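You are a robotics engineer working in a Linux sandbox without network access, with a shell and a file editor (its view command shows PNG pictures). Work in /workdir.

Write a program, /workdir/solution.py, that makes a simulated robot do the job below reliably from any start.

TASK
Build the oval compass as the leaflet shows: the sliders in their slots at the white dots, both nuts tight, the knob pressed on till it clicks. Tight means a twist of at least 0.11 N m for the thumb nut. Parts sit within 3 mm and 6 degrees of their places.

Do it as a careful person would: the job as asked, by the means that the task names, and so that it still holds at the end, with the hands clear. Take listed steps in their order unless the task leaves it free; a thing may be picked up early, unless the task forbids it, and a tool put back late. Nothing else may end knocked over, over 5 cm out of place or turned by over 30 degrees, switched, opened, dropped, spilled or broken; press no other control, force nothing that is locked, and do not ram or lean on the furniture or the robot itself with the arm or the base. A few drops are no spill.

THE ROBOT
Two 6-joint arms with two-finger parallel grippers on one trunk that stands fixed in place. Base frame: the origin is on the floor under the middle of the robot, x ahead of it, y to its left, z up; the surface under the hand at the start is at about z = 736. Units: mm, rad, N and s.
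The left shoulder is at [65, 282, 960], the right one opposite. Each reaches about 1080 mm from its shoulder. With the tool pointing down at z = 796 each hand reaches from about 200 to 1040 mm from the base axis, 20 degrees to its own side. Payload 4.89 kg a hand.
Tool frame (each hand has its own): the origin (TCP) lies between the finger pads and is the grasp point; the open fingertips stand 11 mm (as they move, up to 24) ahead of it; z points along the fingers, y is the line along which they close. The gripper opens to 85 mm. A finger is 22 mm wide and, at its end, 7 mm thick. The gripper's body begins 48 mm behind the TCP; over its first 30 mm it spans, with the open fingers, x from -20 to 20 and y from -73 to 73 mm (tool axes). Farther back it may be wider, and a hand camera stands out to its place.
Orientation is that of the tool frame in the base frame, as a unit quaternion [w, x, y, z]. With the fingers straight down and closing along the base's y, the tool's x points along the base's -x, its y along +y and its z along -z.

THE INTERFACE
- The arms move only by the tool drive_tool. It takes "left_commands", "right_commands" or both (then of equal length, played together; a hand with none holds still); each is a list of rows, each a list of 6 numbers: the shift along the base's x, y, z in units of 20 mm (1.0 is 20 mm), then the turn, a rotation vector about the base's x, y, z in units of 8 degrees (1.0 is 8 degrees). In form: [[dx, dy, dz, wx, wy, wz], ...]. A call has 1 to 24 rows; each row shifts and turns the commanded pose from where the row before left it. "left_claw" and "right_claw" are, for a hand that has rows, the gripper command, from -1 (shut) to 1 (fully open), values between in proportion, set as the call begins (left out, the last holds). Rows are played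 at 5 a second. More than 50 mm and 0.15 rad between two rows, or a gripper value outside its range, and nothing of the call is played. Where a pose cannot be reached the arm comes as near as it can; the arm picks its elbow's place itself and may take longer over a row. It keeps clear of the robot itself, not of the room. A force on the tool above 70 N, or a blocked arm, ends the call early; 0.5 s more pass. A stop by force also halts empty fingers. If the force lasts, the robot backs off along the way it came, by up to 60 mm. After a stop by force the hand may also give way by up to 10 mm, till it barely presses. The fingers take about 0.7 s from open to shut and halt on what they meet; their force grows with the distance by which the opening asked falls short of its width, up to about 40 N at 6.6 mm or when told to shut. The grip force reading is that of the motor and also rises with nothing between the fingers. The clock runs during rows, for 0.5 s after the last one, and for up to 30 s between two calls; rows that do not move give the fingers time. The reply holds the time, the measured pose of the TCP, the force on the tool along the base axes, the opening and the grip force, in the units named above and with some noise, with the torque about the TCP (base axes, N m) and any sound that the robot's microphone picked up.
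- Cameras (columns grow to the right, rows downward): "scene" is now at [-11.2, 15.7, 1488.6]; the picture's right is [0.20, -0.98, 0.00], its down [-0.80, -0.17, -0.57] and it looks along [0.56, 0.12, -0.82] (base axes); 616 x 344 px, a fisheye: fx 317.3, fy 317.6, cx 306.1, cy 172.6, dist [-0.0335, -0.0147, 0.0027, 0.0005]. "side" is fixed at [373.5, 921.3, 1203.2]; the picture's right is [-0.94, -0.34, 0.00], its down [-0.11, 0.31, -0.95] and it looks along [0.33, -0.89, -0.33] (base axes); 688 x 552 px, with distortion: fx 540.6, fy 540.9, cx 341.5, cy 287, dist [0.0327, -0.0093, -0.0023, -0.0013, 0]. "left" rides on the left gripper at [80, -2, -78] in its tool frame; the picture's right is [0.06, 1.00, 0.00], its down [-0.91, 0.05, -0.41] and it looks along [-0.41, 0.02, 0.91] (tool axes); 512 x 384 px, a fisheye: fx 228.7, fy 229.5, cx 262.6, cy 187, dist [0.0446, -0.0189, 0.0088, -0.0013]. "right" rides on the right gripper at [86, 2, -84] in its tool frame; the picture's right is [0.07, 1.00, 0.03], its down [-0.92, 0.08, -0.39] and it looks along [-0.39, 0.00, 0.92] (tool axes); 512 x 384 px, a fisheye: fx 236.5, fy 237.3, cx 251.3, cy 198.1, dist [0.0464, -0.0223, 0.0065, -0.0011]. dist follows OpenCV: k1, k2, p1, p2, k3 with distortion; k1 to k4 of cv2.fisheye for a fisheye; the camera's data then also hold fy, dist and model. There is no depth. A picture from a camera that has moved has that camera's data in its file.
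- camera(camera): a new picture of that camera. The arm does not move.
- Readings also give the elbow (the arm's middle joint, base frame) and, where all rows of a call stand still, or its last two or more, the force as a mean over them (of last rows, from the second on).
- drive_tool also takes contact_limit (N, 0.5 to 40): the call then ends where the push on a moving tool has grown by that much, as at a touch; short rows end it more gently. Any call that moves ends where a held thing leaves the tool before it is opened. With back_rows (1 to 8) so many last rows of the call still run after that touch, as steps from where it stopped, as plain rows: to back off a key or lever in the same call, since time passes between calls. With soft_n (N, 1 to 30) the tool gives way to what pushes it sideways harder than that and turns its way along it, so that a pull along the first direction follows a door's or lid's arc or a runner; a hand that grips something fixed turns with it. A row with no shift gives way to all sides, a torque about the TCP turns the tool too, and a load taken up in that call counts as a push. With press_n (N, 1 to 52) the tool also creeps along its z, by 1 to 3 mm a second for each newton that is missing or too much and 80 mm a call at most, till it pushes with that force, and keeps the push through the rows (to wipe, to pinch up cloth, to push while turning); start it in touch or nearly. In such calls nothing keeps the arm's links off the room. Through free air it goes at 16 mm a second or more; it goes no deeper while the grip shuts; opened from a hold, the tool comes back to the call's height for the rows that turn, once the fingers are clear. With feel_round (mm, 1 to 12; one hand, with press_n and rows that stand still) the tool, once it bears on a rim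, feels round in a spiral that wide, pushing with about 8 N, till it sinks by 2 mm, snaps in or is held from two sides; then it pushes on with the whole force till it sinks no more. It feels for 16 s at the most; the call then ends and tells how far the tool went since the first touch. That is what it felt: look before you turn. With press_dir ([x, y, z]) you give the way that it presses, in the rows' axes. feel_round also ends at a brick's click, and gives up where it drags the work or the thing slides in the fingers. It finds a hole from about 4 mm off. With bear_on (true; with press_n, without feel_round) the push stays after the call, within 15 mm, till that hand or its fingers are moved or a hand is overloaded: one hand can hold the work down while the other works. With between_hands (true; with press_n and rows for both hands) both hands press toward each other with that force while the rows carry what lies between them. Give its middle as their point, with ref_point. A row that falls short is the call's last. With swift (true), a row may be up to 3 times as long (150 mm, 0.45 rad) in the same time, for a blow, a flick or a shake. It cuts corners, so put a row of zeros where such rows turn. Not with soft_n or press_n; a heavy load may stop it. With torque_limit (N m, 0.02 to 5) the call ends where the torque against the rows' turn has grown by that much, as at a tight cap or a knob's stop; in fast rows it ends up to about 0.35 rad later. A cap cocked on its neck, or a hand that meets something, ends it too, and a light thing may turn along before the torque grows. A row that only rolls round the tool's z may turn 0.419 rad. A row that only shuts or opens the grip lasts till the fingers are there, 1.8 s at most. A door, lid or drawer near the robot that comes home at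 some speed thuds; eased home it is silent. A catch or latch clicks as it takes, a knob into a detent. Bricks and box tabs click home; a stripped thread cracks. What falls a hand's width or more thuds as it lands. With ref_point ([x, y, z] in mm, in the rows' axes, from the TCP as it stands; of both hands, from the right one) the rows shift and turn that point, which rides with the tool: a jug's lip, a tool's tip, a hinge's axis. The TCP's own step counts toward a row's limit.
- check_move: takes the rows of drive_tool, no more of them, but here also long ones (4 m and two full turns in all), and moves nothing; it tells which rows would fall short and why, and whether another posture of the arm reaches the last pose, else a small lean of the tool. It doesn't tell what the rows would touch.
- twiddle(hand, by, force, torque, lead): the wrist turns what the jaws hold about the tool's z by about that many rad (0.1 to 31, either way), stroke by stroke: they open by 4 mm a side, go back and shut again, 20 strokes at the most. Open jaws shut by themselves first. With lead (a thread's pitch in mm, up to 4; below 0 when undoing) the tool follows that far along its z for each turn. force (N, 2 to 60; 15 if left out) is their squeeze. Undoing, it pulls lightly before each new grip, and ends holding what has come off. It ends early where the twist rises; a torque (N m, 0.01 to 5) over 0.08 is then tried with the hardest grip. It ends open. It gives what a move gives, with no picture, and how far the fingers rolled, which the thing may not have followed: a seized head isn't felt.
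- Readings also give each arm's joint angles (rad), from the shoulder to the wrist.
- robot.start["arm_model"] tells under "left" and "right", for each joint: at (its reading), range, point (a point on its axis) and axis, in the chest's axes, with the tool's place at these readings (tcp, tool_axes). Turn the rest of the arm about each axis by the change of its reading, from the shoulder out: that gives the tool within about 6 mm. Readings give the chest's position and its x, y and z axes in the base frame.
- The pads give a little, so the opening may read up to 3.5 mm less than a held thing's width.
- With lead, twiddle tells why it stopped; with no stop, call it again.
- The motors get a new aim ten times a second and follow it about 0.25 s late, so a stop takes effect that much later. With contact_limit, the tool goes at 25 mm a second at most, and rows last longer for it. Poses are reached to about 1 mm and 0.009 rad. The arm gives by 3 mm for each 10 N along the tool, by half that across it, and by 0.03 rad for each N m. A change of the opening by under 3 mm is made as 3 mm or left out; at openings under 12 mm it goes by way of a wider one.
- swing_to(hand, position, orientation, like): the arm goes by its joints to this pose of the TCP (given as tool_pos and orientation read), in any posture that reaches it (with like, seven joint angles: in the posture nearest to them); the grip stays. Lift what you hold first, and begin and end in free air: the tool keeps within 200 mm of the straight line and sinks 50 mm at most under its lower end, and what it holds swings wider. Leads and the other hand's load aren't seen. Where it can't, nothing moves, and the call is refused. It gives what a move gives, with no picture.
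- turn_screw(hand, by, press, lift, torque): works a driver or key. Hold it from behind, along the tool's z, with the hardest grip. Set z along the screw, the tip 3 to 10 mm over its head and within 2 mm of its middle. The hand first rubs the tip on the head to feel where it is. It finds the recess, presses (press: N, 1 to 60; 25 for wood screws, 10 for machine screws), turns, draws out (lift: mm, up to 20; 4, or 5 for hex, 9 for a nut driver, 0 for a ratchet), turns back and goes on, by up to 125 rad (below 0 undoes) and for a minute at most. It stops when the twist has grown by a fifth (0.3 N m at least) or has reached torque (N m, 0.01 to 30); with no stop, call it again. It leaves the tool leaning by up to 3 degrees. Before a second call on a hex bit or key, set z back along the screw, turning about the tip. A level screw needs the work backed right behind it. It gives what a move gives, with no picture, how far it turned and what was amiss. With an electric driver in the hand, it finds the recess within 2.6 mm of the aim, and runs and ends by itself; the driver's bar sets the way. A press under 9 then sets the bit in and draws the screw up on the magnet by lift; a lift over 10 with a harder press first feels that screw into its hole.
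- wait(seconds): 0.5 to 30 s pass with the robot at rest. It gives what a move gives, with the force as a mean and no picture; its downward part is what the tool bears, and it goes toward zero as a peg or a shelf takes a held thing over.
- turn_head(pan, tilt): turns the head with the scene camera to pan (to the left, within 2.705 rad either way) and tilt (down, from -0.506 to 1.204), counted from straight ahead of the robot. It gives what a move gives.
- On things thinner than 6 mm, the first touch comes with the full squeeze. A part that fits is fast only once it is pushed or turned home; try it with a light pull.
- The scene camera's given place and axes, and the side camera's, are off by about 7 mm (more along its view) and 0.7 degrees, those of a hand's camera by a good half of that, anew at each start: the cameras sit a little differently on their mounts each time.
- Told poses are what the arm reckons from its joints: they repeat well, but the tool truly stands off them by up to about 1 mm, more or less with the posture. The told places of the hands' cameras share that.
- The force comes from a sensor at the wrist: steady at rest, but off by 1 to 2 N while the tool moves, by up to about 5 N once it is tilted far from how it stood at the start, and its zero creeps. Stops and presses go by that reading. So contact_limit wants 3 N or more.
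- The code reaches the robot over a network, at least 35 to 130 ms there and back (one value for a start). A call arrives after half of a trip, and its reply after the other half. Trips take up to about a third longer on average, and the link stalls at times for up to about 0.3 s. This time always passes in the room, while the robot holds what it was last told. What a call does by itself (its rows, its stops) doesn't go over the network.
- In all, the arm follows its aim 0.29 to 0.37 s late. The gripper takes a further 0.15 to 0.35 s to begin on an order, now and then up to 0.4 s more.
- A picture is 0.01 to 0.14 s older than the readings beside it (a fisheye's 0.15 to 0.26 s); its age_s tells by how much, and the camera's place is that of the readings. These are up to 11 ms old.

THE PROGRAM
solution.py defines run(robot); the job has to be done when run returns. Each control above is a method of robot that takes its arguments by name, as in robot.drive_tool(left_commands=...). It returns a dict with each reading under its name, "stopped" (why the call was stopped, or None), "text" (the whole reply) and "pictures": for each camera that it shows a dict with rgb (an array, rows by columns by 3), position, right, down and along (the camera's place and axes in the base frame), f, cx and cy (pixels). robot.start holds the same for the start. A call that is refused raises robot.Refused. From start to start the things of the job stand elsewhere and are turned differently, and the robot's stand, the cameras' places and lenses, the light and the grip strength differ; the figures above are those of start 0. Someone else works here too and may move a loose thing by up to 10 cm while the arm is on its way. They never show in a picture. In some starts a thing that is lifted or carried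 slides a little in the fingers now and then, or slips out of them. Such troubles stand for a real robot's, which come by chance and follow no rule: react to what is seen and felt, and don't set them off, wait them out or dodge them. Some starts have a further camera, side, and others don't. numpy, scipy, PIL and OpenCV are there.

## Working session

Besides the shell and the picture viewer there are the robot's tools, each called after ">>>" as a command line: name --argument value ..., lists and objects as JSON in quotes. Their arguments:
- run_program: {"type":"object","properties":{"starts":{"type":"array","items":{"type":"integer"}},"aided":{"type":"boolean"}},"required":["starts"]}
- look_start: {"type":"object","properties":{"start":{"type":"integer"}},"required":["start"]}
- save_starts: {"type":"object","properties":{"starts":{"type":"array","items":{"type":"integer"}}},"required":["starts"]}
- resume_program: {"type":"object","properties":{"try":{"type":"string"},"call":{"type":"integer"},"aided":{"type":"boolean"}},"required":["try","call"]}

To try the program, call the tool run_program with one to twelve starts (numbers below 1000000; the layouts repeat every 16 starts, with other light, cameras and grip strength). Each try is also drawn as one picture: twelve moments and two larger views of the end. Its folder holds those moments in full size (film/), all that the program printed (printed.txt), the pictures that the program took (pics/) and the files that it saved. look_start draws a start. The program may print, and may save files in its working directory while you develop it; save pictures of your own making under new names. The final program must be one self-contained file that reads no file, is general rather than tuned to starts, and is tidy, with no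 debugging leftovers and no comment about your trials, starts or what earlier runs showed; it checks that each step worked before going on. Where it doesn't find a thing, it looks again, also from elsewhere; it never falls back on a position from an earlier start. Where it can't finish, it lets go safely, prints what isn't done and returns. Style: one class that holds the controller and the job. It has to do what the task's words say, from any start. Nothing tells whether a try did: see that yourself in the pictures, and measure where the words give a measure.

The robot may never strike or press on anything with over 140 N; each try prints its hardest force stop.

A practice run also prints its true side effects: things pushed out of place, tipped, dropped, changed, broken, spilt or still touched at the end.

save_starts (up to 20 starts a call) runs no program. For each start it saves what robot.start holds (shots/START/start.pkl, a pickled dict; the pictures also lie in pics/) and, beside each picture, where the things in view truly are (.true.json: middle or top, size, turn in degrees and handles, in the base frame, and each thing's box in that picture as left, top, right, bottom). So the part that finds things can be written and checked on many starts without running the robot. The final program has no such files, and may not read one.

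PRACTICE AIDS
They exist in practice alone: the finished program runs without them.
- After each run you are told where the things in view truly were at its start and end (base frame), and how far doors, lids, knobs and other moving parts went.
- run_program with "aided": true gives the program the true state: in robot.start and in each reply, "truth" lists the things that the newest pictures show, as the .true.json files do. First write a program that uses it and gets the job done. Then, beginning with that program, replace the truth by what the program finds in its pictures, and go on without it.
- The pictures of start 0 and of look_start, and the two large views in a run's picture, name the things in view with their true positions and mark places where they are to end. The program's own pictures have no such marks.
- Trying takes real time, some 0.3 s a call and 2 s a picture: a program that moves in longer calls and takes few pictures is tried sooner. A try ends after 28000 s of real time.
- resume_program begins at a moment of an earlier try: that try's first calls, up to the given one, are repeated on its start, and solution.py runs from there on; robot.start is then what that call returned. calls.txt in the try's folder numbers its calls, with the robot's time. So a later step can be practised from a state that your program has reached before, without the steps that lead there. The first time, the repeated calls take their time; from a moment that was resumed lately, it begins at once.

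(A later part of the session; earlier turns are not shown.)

View /workdir/tmp/x.png

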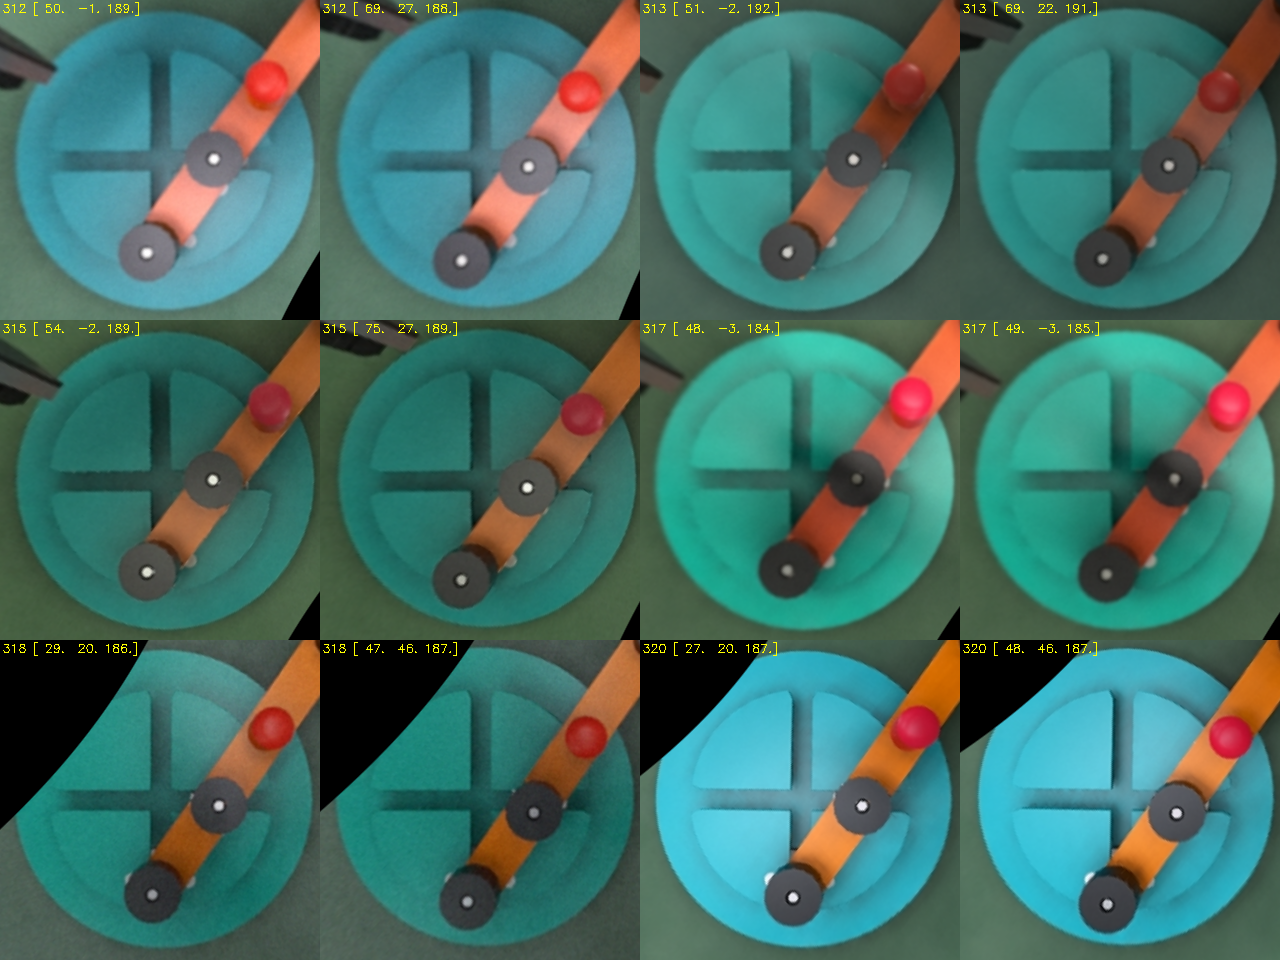

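```bash
cd /workdir && wc -l src/* && cat mk.sh && cat src/a_geometry.py
```

```text
  326 src/a_geometry.py
  219 src/b_vision.py
  250 src/c_search.py
 1035 src/d_job.py
   78 src/z_debug.py
 1908 total
#!/bin/bash
cd /workdir
if [ "$1" = final ]; then cat src/[a-y]_*.py > solution.py; else cat src/[a-z]_*.py > solution.py; fi
python -c "import ast;ast.parse(open('/workdir/solution.py').read())" && python -c "import runpy;runpy.run_path('/workdir/solution.py')" && wc -l solution.py
"""Builds the oval compass: disc, two sliders, drawing arm, two nuts, knob and pencil.

Lengths are in mm and poses are 4 x 4 matrices. The parts' shapes are given for a kit of
scale 1; the scale of the kit at hand is measured on the disc's white dots.
"""
import itertools
from contextlib import suppress
from operator import itemgetter
from types import SimpleNamespace

import cv2
import numpy as np
from numpy.linalg import inv
from scipy import ndimage
from scipy.optimize import least_squares
from scipy.spatial import cKDTree
from scipy.spatial.transform import Rotation

HANDS = ("left", "right")
SIDE = {"left": 1.0, "right": -1.0}
X, Y, Z = np.eye(3)
DOWN = np.diag([-1.0, 1.0, -1.0, 1.0])
first = itemgetter(0)


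# ---------------------------------------------------------------- geometry

def shift(*offset):
    pose = np.eye(4)
    pose[:3, 3] = np.hstack(offset)
    return pose


def spin(rotation_vector):
    pose = np.eye(4)
    pose[:3, :3] = cv2.Rodrigues(np.asarray(rotation_vector, float))[0]
    return pose


def turn(axis, degrees):
    return spin(axis * np.radians(degrees))


def raised(pose, height):
    return shift(0, 0, height) @ pose


def resized(pose, scale):
    return shift(pose[:3, 3] * (scale - 1)) @ pose


def carry(pose, points):
    return np.asarray(points, float) @ pose[:3, :3].T + pose[:3, 3]


def carry_each(poses, points):
    return np.asarray(points, float) @ poses[:, :3, :3].transpose(0, 2, 1) + poses[:, None, :3, 3]


def length(vectors):
    return np.linalg.norm(vectors, axis=-1)


def unit(vectors):
    return vectors / (length(vectors)[..., None] + 1e-12)


def wrap(degrees, period=360.0):
    return (degrees + period / 2) % period - period / 2


def heading(vector):
    return np.degrees(np.arctan2(vector[1], vector[0]))


def angle_between(u, v):
    return np.degrees(np.arccos(np.clip(np.sum(unit(u) * unit(v), axis=-1), -1, 1)))


def level(pose):
    """The pose with its place and heading kept and its lean taken out."""
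    return shift(pose[:3, 3]) @ turn(Z, heading(pose[:3, 0]))


def twists(step):
    return np.array([turn(Z, angle) for angle in range(0, 360, step)])


def passing_distance(points, start, ends):
    """How near, seen from above, each line from the start to one of the ends comes to the points."""
    lines, offsets = (ends - start)[..., None, :2], (points - start[..., None, :])[..., :2]
    shares = np.clip(np.sum(offsets * lines, -1) / (np.sum(lines ** 2, -1) + 1e-9), 0, 1)
    return length(offsets - shares[..., None] * lines).min(-1)


def circle(radius, z, x=0.0, count=32):
    angles = np.arange(count) * 2 * np.pi / count
    return np.c_[x + radius * np.cos(angles), radius * np.sin(angles), np.full(count, z)]


def turned(*profile, x=0.0):
    """A convex body of revolution, from (radius, height) pairs."""
    return np.vstack([circle(radius, z, x) for radius, z in profile])


def block(quarter, low, high):
    """A convex prism, from the corners of one quarter of its outline."""
    return np.array([(sx * x, sy * y, z) for x, y in quarter
                     for sx in (-1, 1) for sy in (-1, 1) for z in (low, high)], float)


# ---------------------------------------------------------------- the kit

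DISC_RADIUS, PLATFORM_RADIUS, SLOT_FLOOR, DISC_TOP, SLOT_ENTRY = 78.0, 55.5, 8.0, 16.0, 71.5
DOTS = np.array([(-14, -40, DISC_TOP), (14, -40, DISC_TOP),
                 (30, -14, DISC_TOP), (30, 14, DISC_TOP)])
NECK_TOP, STUD_TOP, ARM_TOP, PIN_TOP = 8.5, 28.5, 6.0, 17.0
NUT_TOP, KNOB_TOP, COLLAR_FOOT, PENCIL_IN_HOLDER = 14.0, 24.0, 21.0, 14.5
STUD_WIDTH, NUT_WIDTH, KNOB_WIDTH = 6.0, 24.6, 18.0
STUD_HOLES, PIN, PENCIL_HOLE = (-72.5, -22.5), 17.5, 72.5
THREAD_LENGTH, THREAD_PITCH = 6.0, 1.0

# Places on the disc. A slider's x points out of its slot.
SLIDER_SEATS = (shift(0, -40, SLOT_FLOOR) @ turn(Z, -90), shift(30, 0, SLOT_FLOOR))


def swung(degrees):
    """The arm's pose on the disc when it is swung by this much from where the leaflet has it."""
    bearing = heading((30, 40)) - degrees
    return (shift(0, -50 * np.sin(np.radians(bearing)), SLOT_FLOOR + NECK_TOP) @ turn(Z, bearing)
            @ shift(-STUD_HOLES[0], 0, 0))


ARM_SEAT = swung(0)

# Each part is a union of convex bodies; its origin is the middle of its underside.
BODIES = {
    "disc": [np.vstack([circle(DISC_RADIUS, z, count=96) for z in (2, SLOT_FLOOR)]),
             turned((PLATFORM_RADIUS, SLOT_FLOOR), (PLATFORM_RADIUS, DISC_TOP))],
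    "slider": [block([(14, 6), (10, 8)], 0, 4.2), block([(14, 2.6), (10, 4.6)], 4.2, NECK_TOP),
               turned((3, NECK_TOP), (3, 27), (1.9, STUD_TOP))],
    "arm": [block([(84.5, 11)], 0, ARM_TOP), turned((3, ARM_TOP), (3, 15.5), (1.8, PIN_TOP), x=PIN)],
    "nut": [turned((7, 0), (7, 4.5)), turned((12.45, 4.5), (12.45, NUT_TOP))],
    "knob": [turned((9, 0), (9, 21), (5.5, KNOB_TOP))],
    "pencil": [turned((3.5, 33), (3.5, 76)), turned((7.6, COLLAR_FOOT), (7.6, 33)),
               turned((0.3, 0), (3.5, 12), (3.5, COLLAR_FOOT))],
}
# How many of its bodies make a part's outline, and the least and most area that its colour covers.
OUTLINED = {"disc": 1, "slider": 3, "arm": 2, "nut": 2, "knob": 1, "pencil": 2}
AREA = {"slider": (140, 800), "arm": (1200, 6000), "nut": (170, 900), "knob": (140, 750),
        "pencil": (60, 1100)}
# The kind that a part is most easily taken for, and how much brighter than the table it looks.
RIVAL = {"slider": "nut", "nut": "slider"}
SHINE = {"slider": (0.3, 9), "nut": (-9, 0.1)}
# Rims of the holes that show dark.
HOLES = {
    "arm": [circle(3.4, ARM_TOP, x) for x in STUD_HOLES] + [circle(3.9, ARM_TOP, PENCIL_HOLE)],
    "nut": [circle(3.2, NUT_TOP)],
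}
# The ways in which a part can rest, the upright one first.
RESTS = {
    "disc": [np.eye(4)],
    "slider": [np.eye(4), shift(0, 0, 8.7) @ turn(X, 102), shift(0, 0, 14) @ turn(Y, 90)],
    "arm": [np.eye(4)],
    "nut": [np.eye(4), shift(0, 0, 12.4) @ turn(Y, 90), shift(0, 0, NUT_TOP) @ turn(Y, 180)],
    "knob": [np.eye(4), shift(0, 0, 9) @ turn(Y, 90), shift(0, 0, KNOB_TOP) @ turn(Y, 180)],
    "pencil": [shift(0, 0, PENCIL_IN_HOLDER), shift(0, 0, 10.7) @ turn(Y, 95.5)],
}
# Further ways in which it can rest on the disc: on the rim, on the top, or with an edge in a slot.
PERCHES = {kind: [raised(rest, height) for rest in RESTS[kind] for height in (SLOT_FLOOR, DISC_TOP)]
           for kind in ("slider", "nut", "knob", "pencil")}
PERCHES["slider"] += [shift(0, 0, 13.9) @ turn(X, 51), shift(0, 0, 15.3) @ turn(X, 70)]
# The turn about its own z after which a part counts as the same.
SYMMETRY = {"disc": 360, "slider": 180, "arm": 360, "nut": 15, "knob": 15, "pencil": 15}


def shape(kind, scale):
    """The bodies that make a part's outline."""
    return [body * scale for body in BODIES[kind][:OUTLINED[kind]]]


def coloured(kind, scale):
    """The bodies that have the colour by which a part is told."""
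    return [turned((4.2, 33), (4.2, 76)) * scale] if kind == "pencil" else shape(kind, scale)


def middle_of(kind):
    corners = np.vstack(coloured(kind, 1))
    return (corners.min(0) + corners.max(0)) / 2


def holds(point, angles, width, depth, face=(11, 0), floor=1.0, cost=0.0, play=12.0, cants=(0,)):
    """Ways to hold a part: the jaws open by `play` more than its `width` and close on `point`,
    with their tips up to `depth` beyond it and no lower on the part than `floor`. What they close
    on reaches as far aside and up from the point as `face` says. With a cant, the part is put down
    leaning by that much, and rights itself."""
    return [SimpleNamespace(point=np.array(point, float), angle=angle, width=width, depth=depth,
                            face=face, floor=floor, cost=cost + 0.4 * abs(cant), play=play, cant=cant)
            for angle in angles for cant in cants]


HOLDS = {
    "disc": sum((holds(carry(turn(Z, angle), (0, 31.5, DISC_TOP)), (angle, angle + 180), 50.5, 5.5,
                       floor=9.5, play=5.5) for angle in (0, 90, 180, 270)), []),
    "slider": (holds((0, 0, 19), (0, 180), STUD_WIDTH, 7.5, (0, 6), floor=5.5)
               + holds((0, 0, 21), (90, 270), STUD_WIDTH, 9.5, (0, 4), floor=9, cost=12)
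               + holds((0, 0, 10.5), (90, 270), 28, 4, (0, 0), cost=12, cants=(22, -22))),
    "arm": sum((holds((x, 0, ARM_TOP), (0, 180), 22, 5, cost=abs(x + 10) / 8)
                for x in range(-70, 71, 15)), []),
    "nut": holds((0, 0, 9), (0, 180), NUT_WIDTH, 4, (3, 4), cants=(0, 22, -22)),
    "knob": holds((0, 0, 14), (0, 180), KNOB_WIDTH, 6, (2, 5)),
    "pencil": (holds((0, 0, 53), (0, 180), 7, 17, (1, 11), floor=35)
               + holds((0, 0, 44), (0, 180), 7, 8, (1, 14), floor=35, cost=7)
               + holds((0, 0, 27), (0, 180), 15.2, 5, (2, 0), floor=35, cost=5)),
}


# ---------------------------------------------------------------- the robot's build

TABLE_GUESS = 738.0
LEFT_SHOULDER = np.array([60.0, 420.0, 960.0 - TABLE_GUESS])
HAND_LENGTH, WRIST_OFFSET, WRIST_LINK, ARM_REACH, ROLL_REACH = 242.0, 134.0, 100.0, 797.0, 2.85
STIFFNESS = 2.8  # N for each mm that the arm gives along the tool


def tip_length(gap):
    """How far the fingertips stand ahead of the TCP at this opening."""
    return float(np.interp(gap, (0, 12, 25, 40, 60, 85), (24.2, 24.5, 24.0, 22.6, 18.9, 11.2)))


def gripper_bodies(gap):
    """Fingers, linkages and palm as convex bodies in the tool frame."""
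    inner, tip = gap / 2, tip_length(gap)
    finger = [(11, inner, tip), (11, inner + 7.5, tip), (11, inner + 14, tip - 8),
              (11, inner + 16, tip - 23), (11, inner, tip - 38), (12, inner + 18, tip - 38)]
    linkage = [(14, inner, tip - 38), (14, inner + 22, tip - 38), (14, inner + 42, tip - 50),
               (20, inner, tip - 50), (20, min(inner + 55, 75), -55), (20, 0, -55)]
    bodies = [np.array([(sx * x, sy * y, z) for x, y, z in body for sx in (-1, 0, 1)], float)
              for body in (finger, linkage) for sy in (-1, 1)]
    return bodies + [np.vstack([block([(20, 45)], -78, -48), block([(30, 60)], -80, -70)])]


def hand_points(gap):
    """Points that span the gripper, its camera and the wrist, in the tool frame."""
    camera = [(x, y, z) for x in (65, 87, 108) for y in (-22, 0, 22) for z in (-68, -108)]
    wrist = [circle(radius, z, count=10) for radius, z in ((42, -85), (45, -150), (60, -242))]
    return np.vstack(gripper_bodies(gap) + wrist + [camera])


def clears_table(poses):
    """Whether at all these tool poses everything behind the fingers stays off the table."""
    points = hand_points(30)
    return carry_each(poses, points[points[:, 2] < 0])[..., 2].min() > 8


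def wrist_axes(hand, places, aheads):
    """For tools at these places that point these ways: the tool's x and y at zero roll, the end
    of the forearm as seen from the shoulder, and the normal of the plane that the arm bends in."""
    wrist = places - HAND_LENGTH * aheads - LEFT_SHOULDER * (1, SIDE[hand], 1)
    offset = np.arcsin(WRIST_OFFSET / np.maximum(length(wrist[..., :2]), WRIST_OFFSET))
    bearing = np.arctan2(wrist[..., 1], wrist[..., 0]) + SIDE[hand] * offset
    normal = np.stack([-np.sin(bearing), np.cos(bearing), 0 * bearing], -1)
    x = unit(np.cross(normal, aheads))
    return x, np.cross(aheads, x), wrist + WRIST_LINK * x + SIDE[hand] * WRIST_OFFSET * normal, normal


def roll_of(hand, poses):
    x, y, _, _ = wrist_axes(hand, poses[..., :3, 3], poses[..., :3, 2])
    return np.arctan2(np.sum(poses[..., :3, 0] * y, -1), np.sum(poses[..., :3, 0] * x, -1))


def in_reach(hand, poses, headroom=40.0):
    """Whether the arm takes these tool poses with ease, with its wrist well over the table and
    away from the other arm."""
    aheads = poses[..., :3, 2]
    _, _, forearm, normal = wrist_axes(hand, poses[..., :3, 3], aheads)
    return ((length(forearm + headroom * Z) < ARM_REACH) & (length(forearm[..., :2]) > 280)
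            & (forearm[..., 2] + LEFT_SHOULDER[2] > 140) & (np.abs(roll_of(hand, poses)) < ROLL_REACH)
            & (np.abs(np.sum(aheads * normal, -1)) < 0.8) & (aheads[..., 2] < -0.3)
            & (SIDE[hand] * (poses[..., 1, 3] - HAND_LENGTH * aheads[..., 1]) > -360))


def overreach(hand, poses):
    """For each tool pose, the level step by which it lies beyond the arm's length."""
    forearm = wrist_axes(hand, poses[:, :3, 3], poses[:, :3, 2])[2]
    excess = length(forearm[:, :2]) - np.sqrt(ARM_REACH ** 2 - forearm[:, 2] ** 2)
    return unit(forearm * (X + Y)) * np.maximum(excess, 0)[:, None]


def reaches_down(hand, places):
    """Whether the hand can work at these places with its fingers straight down."""
    poses = np.tile(DOWN, np.shape(places)[:-1] + (1, 1))
    poses[..., :3, 3] = places * (X + Y) + 60 * Z
    return in_reach(hand, poses)


def way(hand, start, end, count):
    """Poses on a straight way between two, on which the wrist's roll stays within its range."""
    shares = np.linspace(0, 1, count + 1)[:, None]
    places, aheads = (start[:3, i] + shares * (end[:3, i] - start[:3, i]) for i in (3, 2))
    rolls = roll_of(hand, start) * (1 - shares) + roll_of(hand, end) * shares
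    x, y, _, _ = wrist_axes(hand, places, unit(aheads))
    x = x * np.cos(rolls) + y * np.sin(rolls)
    poses = np.tile(np.eye(4), (count + 1, 1, 1))
    poses[:, :3] = np.stack([x, np.cross(unit(aheads), x), unit(aheads), places], -1)
    return poses


def rows_between(hand, start, end, step):
    """The rows of drive_tool that lead from one pose to another, `step` mm at most in each."""
    count = max(1, int(np.ceil(length(end[:3, 3] - start[:3, 3]) / step)))
    while True:
        poses = way(hand, start, end, count)
        turns = Rotation.from_matrix(poses[1:, :3, :3] @ poses[:-1, :3, :3].transpose(0, 2, 1))
        if turns.magnitude().max() < 0.145:
            shifts = np.diff(poses[:, :3, 3], axis=0)
            return np.c_[shifts / 20, turns.as_rotvec(degrees=True) / 8].tolist()
        count += 1


def rolling(angle):
    """The rows that roll an upright tool about its own z by this angle, in rad."""
    count = max(1, int(np.ceil(abs(angle) / 0.4)))
    return [[0, 0, 0, 0, 0, -np.degrees(angle / count) / 8]] * count
```

```bash
cd /workdir && cat src/b_vision.py
```

```text
# ---------------------------------------------------------------- pictures

def read_picture(picture):
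    """A view: the picture's colours, its lens and the camera's pose as it is told."""
    u, _, vt = np.linalg.svd(np.array([picture[k] for k in ("right", "down", "along")], float).T)
    told = shift(picture["position"])
    told[:3, :3] = u @ vt
    rgb = np.asarray(picture["rgb"], np.float32)
    logs = np.log(cv2.GaussianBlur(rgb, (0, 0), 0.7) + 10)
    tint = np.dstack([logs[..., 0] - logs[..., 1], logs[..., 2] - logs[..., 1], logs.mean(2)])
    return SimpleNamespace(
        rgb=rgb, tint=tint, told=told, pose=told, dist=np.asarray(picture["dist"], float)[:4],
        focal=np.array([picture["f"], picture.get("fy", picture["f"])]),
        centre=np.array([picture["cx"], picture["cy"]]))


def lens_stretch(view, angle):
    return np.polyval(np.r_[view.dist[::-1], 1], angle ** 2)


def project(view, points):
    local = (np.asarray(points, float) - view.pose[:3, 3]) @ view.pose[:3, :3]
    radius = length(local[..., :2]) + 1e-9
    angle = np.arctan2(radius, local[..., 2])
    spread = angle * lens_stretch(view, np.minimum(angle, 1.5)) / radius
    return view.centre + view.focal * local[..., :2] * spread[..., None]


def sight(view, pixels):
    """The directions, in the base frame, in which these pixels look."""
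    flat = (np.asarray(pixels, float) - view.centre) / view.focal
    angle = bent = length(flat)
    for _ in range(5):
        angle = bent / lens_stretch(view, angle)
    local = np.concatenate([unit(flat) * np.sin(angle)[..., None], np.cos(angle)[..., None]], -1)
    return local @ view.pose[:3, :3].T


def at_height(view, pixels, z):
    rays, eye = sight(view, pixels), view.pose[:3, 3]
    return eye + rays * ((z - eye[2]) / np.minimum(rays[..., 2], -0.05))[..., None]


def sample(image, pixels):
    """The image's values at these pixels; zero outside it."""
    pixels = np.asarray(pixels, np.float32)
    count = pixels.size // 2
    rows = np.resize(pixels, (count // 512 + 1, 512, 2))
    values = cv2.remap(np.asarray(image, np.float32), rows, None, cv2.INTER_LINEAR)
    return values.reshape((-1,) + image.shape[2:])[:count].reshape(pixels.shape[:-1] + image.shape[2:])


def grow(mask, pixels):
    """The mask widened by so many pixels, or narrowed where the number is negative."""
    kernel = cv2.getStructuringElement(cv2.MORPH_ELLIPSE, (2 * abs(pixels) + 1,) * 2)
    return (cv2.dilate if pixels > 0 else cv2.erode)(mask.astype(np.uint8), kernel) > 0


def patches(mask, least):
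    """The pixels (column, row) of each connected patch of at least this size."""
    _, labels, stats, _ = cv2.connectedComponentsWithStats(mask.astype(np.uint8))
    return [np.argwhere(labels[y:y + h, x:x + w] == i)[:, ::-1] + (x, y)
            for i, (x, y, w, h, area) in enumerate(stats) if i > 0 and area >= least]


def flatten(view, points, towards):
    """A projection about the line of sight to `towards` in which straight lines stay straight."""
    ahead = unit(towards - view.pose[:3, 3])
    across = unit(np.cross(view.pose[:3, 1], ahead))
    local = (points - view.pose[:3, 3]) @ np.array([across, np.cross(ahead, across), ahead]).T
    return local[:, :2] / np.maximum(local[:, 2:], 1.0)


def rim(view, body):
    """The corners of a convex body that lie on its outline, in order."""
    flat = flatten(view, body, body.mean(0)).astype(np.float32)
    return body[cv2.convexHull(flat * 1000, returnPoints=False)[:, 0]]


def along_loop(corners, spacing):
    """Evenly spaced points of a closed polygon, and its direction at each."""
    closed = np.vstack([corners, corners[:1]])
    steps = np.diff(closed, axis=0)
    gone = np.r_[0, np.cumsum(length(steps))]
    marks = np.linspace(0, gone[-1], max(int(gone[-1] / spacing), 8), endpoint=False) + 1e-3
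    side = np.searchsorted(gone, marks) - 1
    return closed[side] + unit(steps[side]) * (marks - gone[side])[:, None], unit(steps[side])


def draw(view, bodies):
    """The mask of the pixels that these convex bodies cover."""
    mask = np.zeros(view.rgb.shape[:2], np.uint8)
    for body in bodies:
        loop = project(view, along_loop(rim(view, body), 1.5)[0])
        loop += 0.4 * unit(loop.mean(0) - loop)
        cv2.fillPoly(mask, [np.round(loop * 8).astype(np.int32)], 1, shift=3)
    return mask > 0


def sort_colours(view, table_tint):
    """Sorts the view's pixels by how their colour differs from the table's. A kind of part gets
    several masks, since sheen and shade change its look."""
    red, blue = (view.tint[..., i] - table_tint[i] for i in (0, 1))
    calm_red, calm_blue = (cv2.GaussianBlur(c, (0, 0), 0.9) for c in (red, blue))
    like_table = (np.abs(calm_red + 0.03) < 0.13) & (np.abs(calm_blue) < 0.12) & view.clear
    light = view.tint[..., 2]
    usual = np.median(light[like_table]) if like_table.any() else table_tint[2]
    weight, total = (cv2.blur(cv2.blur(like_table * c, (41, 41)), (41, 41))
                     for c in (np.ones_like(light), light))
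    shine = light - (total + 0.02 * usual) / (weight + 0.02)
    grey = (red > -0.1) & (red < 0.45) & (blue > -0.08) & (blue < 0.4) & (red - blue < 0.33)
    greens = [(red < -0.12) & (blue < hue * red) & (red + blue < -0.35) for hue in (0.25, 0.5)]
    neutral = grey & ((shine < -0.6) | (shine > 0.28) | (calm_red + calm_blue > 0.15))
    warmth = np.where(grey, 0, red - np.minimum(blue, 0) * 0.3)
    view.shine = shine
    view.table = like_table & (shine < 0.28) & (shine > -0.6)
    view.teal = (red < np.clip(0.4 * blue, 0, 0.1) - 0.25) & ~greens[0] & view.clear
    view.masks = {"slider": [neutral & (shine > least) for least in (0.08, -0.3)],
                  "nut": [neutral & (shine < most) for most in (0.5, 0.08)],
                  "pencil": greens,
                  "arm": [warmth > least for least in (0.3, 0.6, 0.9)],
                  "knob": [(red > 0.65) & (blue > -0.3 * red), (red > 0.9) & (blue > -0.55 * red)]}


def outline(view, bodies, holes, spacing):
    """Points on the outline of a union of convex bodies and on the rims of its holes, with their
    pixels, the outward normals in the picture and which of them belong to a hole."""
    middle = np.vstack(bodies).mean(0)
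    rims = [rim(view, body) for body in bodies]
    found = []
    for i, corners in enumerate(rims + holes):
        is_hole = i >= len(rims)
        points, ways = along_loop(corners, 0.8 if is_hole else spacing)
        pixels = project(view, points)
        normals = unit(project(view, points + 0.1 * ways) - pixels)[:, ::-1] * (1, -1)
        normals *= np.sign(np.sum(normals * (pixels - pixels.mean(0)))) * (-1 if is_hole else 1)
        shows = np.ones(len(points), bool)
        flat = flatten(view, points, middle)
        for other in ([] if is_hole else rims[:i] + rims[i + 1:]):
            fence = flatten(view, other, middle)
            out = unit(np.roll(fence, -1, 0) - fence)[:, ::-1] * (1, -1)
            out *= np.sign(np.sum(out * (fence - fence.mean(0))))
            shows &= (flat @ out.T - np.sum(fence * out, 1)).max(1) > 0.001
        found.append([a[shows] for a in (points, pixels, normals, np.full(len(points), is_hole))])
    return [np.concatenate(column) for column in zip(*found)]


def find_edges(view, pixels, normals, is_hole, inside, clear, reach):
    """How far along each normal the part's true edge lies, and whether one was found there.
    The part's colours are learnt from the pixels `inside`, the background's from around them."""
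    weights = np.array([1.0, 1.0, 0.45], np.float32)
    steps = np.arange(-reach - 2.5, reach + 2.75, 0.5)
    lines = pixels[:, None] + normals[:, None] * steps[:, None]
    tints = sample(view.tint, lines)
    distances = []
    for region in (grow(inside, -1), grow(inside, reach + 7) & ~grow(inside, 2)):
        colours = view.tint[region & clear] * weights
        if len(colours) < 12:
            return np.zeros(len(pixels)), np.zeros(len(pixels), bool)
        colours = colours[np.linspace(0, len(colours) - 1, 300).astype(int)]
        distances.append(cKDTree(colours).query(tints * weights, [10])[0][..., 0] ** 3 + 1e-9)
    likeness = distances[1] / (distances[0] + distances[1])
    likeness[is_hole] = 1.5 * tints[is_hole, :, 2]
    sums = np.cumsum(likeness, 1)
    fall = (sums[:, 4:-6] - sums[:, :-10] - sums[:, 9:-1] + sums[:, 5:-5]) / 4
    best = np.argmax(fall - 0.15 * np.abs(steps[5:-5]) / reach, 1)
    offsets = steps[5:-5][best]
    found = fall[np.arange(len(best)), best] > 0.35
    fine = np.linspace(-2, 2, 9)
    for _ in range(2):
        lines = pixels[:, None] + normals[:, None] * (offsets[:, None] + fine)[..., None]
        colours = sample(view.rgb, lines)
        colours = colours + 2 * (colours @ (0.3, 0.59, 0.11))[..., None]
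        change = colours[:, 0] - colours[:, -1]
        share = np.einsum("nkc,nc->nk", colours - colours[:, -1:], change)
        share /= np.sum(change ** 2, 1)[:, None] + 1
        offsets = offsets + np.clip(0.5 * (share.sum(1) - 0.5) - 2, -0.8, 0.8)
    return offsets, found & (sample(clear, lines).min(1) > 0.9)


def fit_pose(views, bodies, pose, slack, holes=(), hidden=(), reaches=(7, 4, 2, 2), pivot=None):
    """Moves a pose till the bodies' outline lies on the edges in the views.

    `slack` tells how far it may plausibly be off, along (mm) and about (degrees) the axes of
    `pivot`. What the `hidden` bodies cover is left out. Returns the pose and the share of the
    visible outline that has an edge on it."""
    pivot = shift(carry(pose, np.vstack(bodies).mean(0))) if pivot is None else pivot
    slack = np.r_[slack[:3], np.radians(slack[3:])] + 1e-6
    spacing = max(0.8, np.ptp(np.vstack(bodies), axis=0).max() / 70)
    clear = [view.clear & ~grow(draw(view, hidden), 3) for view in views]
    moved, match = np.zeros(6), 0.0
    for reach in reaches:
        placed, rims = [carry(pose, b) for b in bodies], [carry(pose, h) for h in holes]
        slopes, errors, visible = [], [], 0
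        for view, open_pixels in zip(views, clear):
            facing = unit(view.pose[:3, 3] - pose[:3, 3]) @ pose[:3, 2] > 0.4 and reach <= 4
            points, pixels, normals, is_hole = outline(view, placed, rims if facing else [], spacing)
            offsets, found = find_edges(view, pixels, normals, is_hole, draw(view, placed),
                                        open_pixels, reach)
            visible += np.sum(found | (sample(grow(open_pixels, -3), pixels) > 0.5))
            axes, levers = pivot[:3, :3].T, points - pivot[:3, 3]
            motions = [axis + 0 * levers for axis in axes] + [np.cross(axis, levers) for axis in axes]
            slope = np.sum((project(view, points + 1e-4 * np.array(motions)) - pixels) * normals, 2)
            slopes.append(slope.T[found] / 1e-4)
            errors.append(offsets[found])
        slopes, errors = np.vstack(slopes), np.concatenate(errors)
        if len(errors) < 12:
            return pose, 0.0
        step = np.zeros(6)
        for width in np.geomspace(reach, 0.25 * reach, 6):
            weight = 0.5 / (1 + ((errors - slopes @ step) / width) ** 2) ** 2
            step = np.linalg.solve(slopes.T @ (slopes * weight[:, None]) + np.diag(slack ** -2),
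                                   slopes.T @ (errors * weight) - moved / slack ** 2)
        moved += step
        pose = pivot @ shift(step[:3]) @ spin(step[3:]) @ inv(pivot) @ pose
        match = np.sum(np.abs(errors - slopes @ step) < 1.0) / visible
    return pose, match
```

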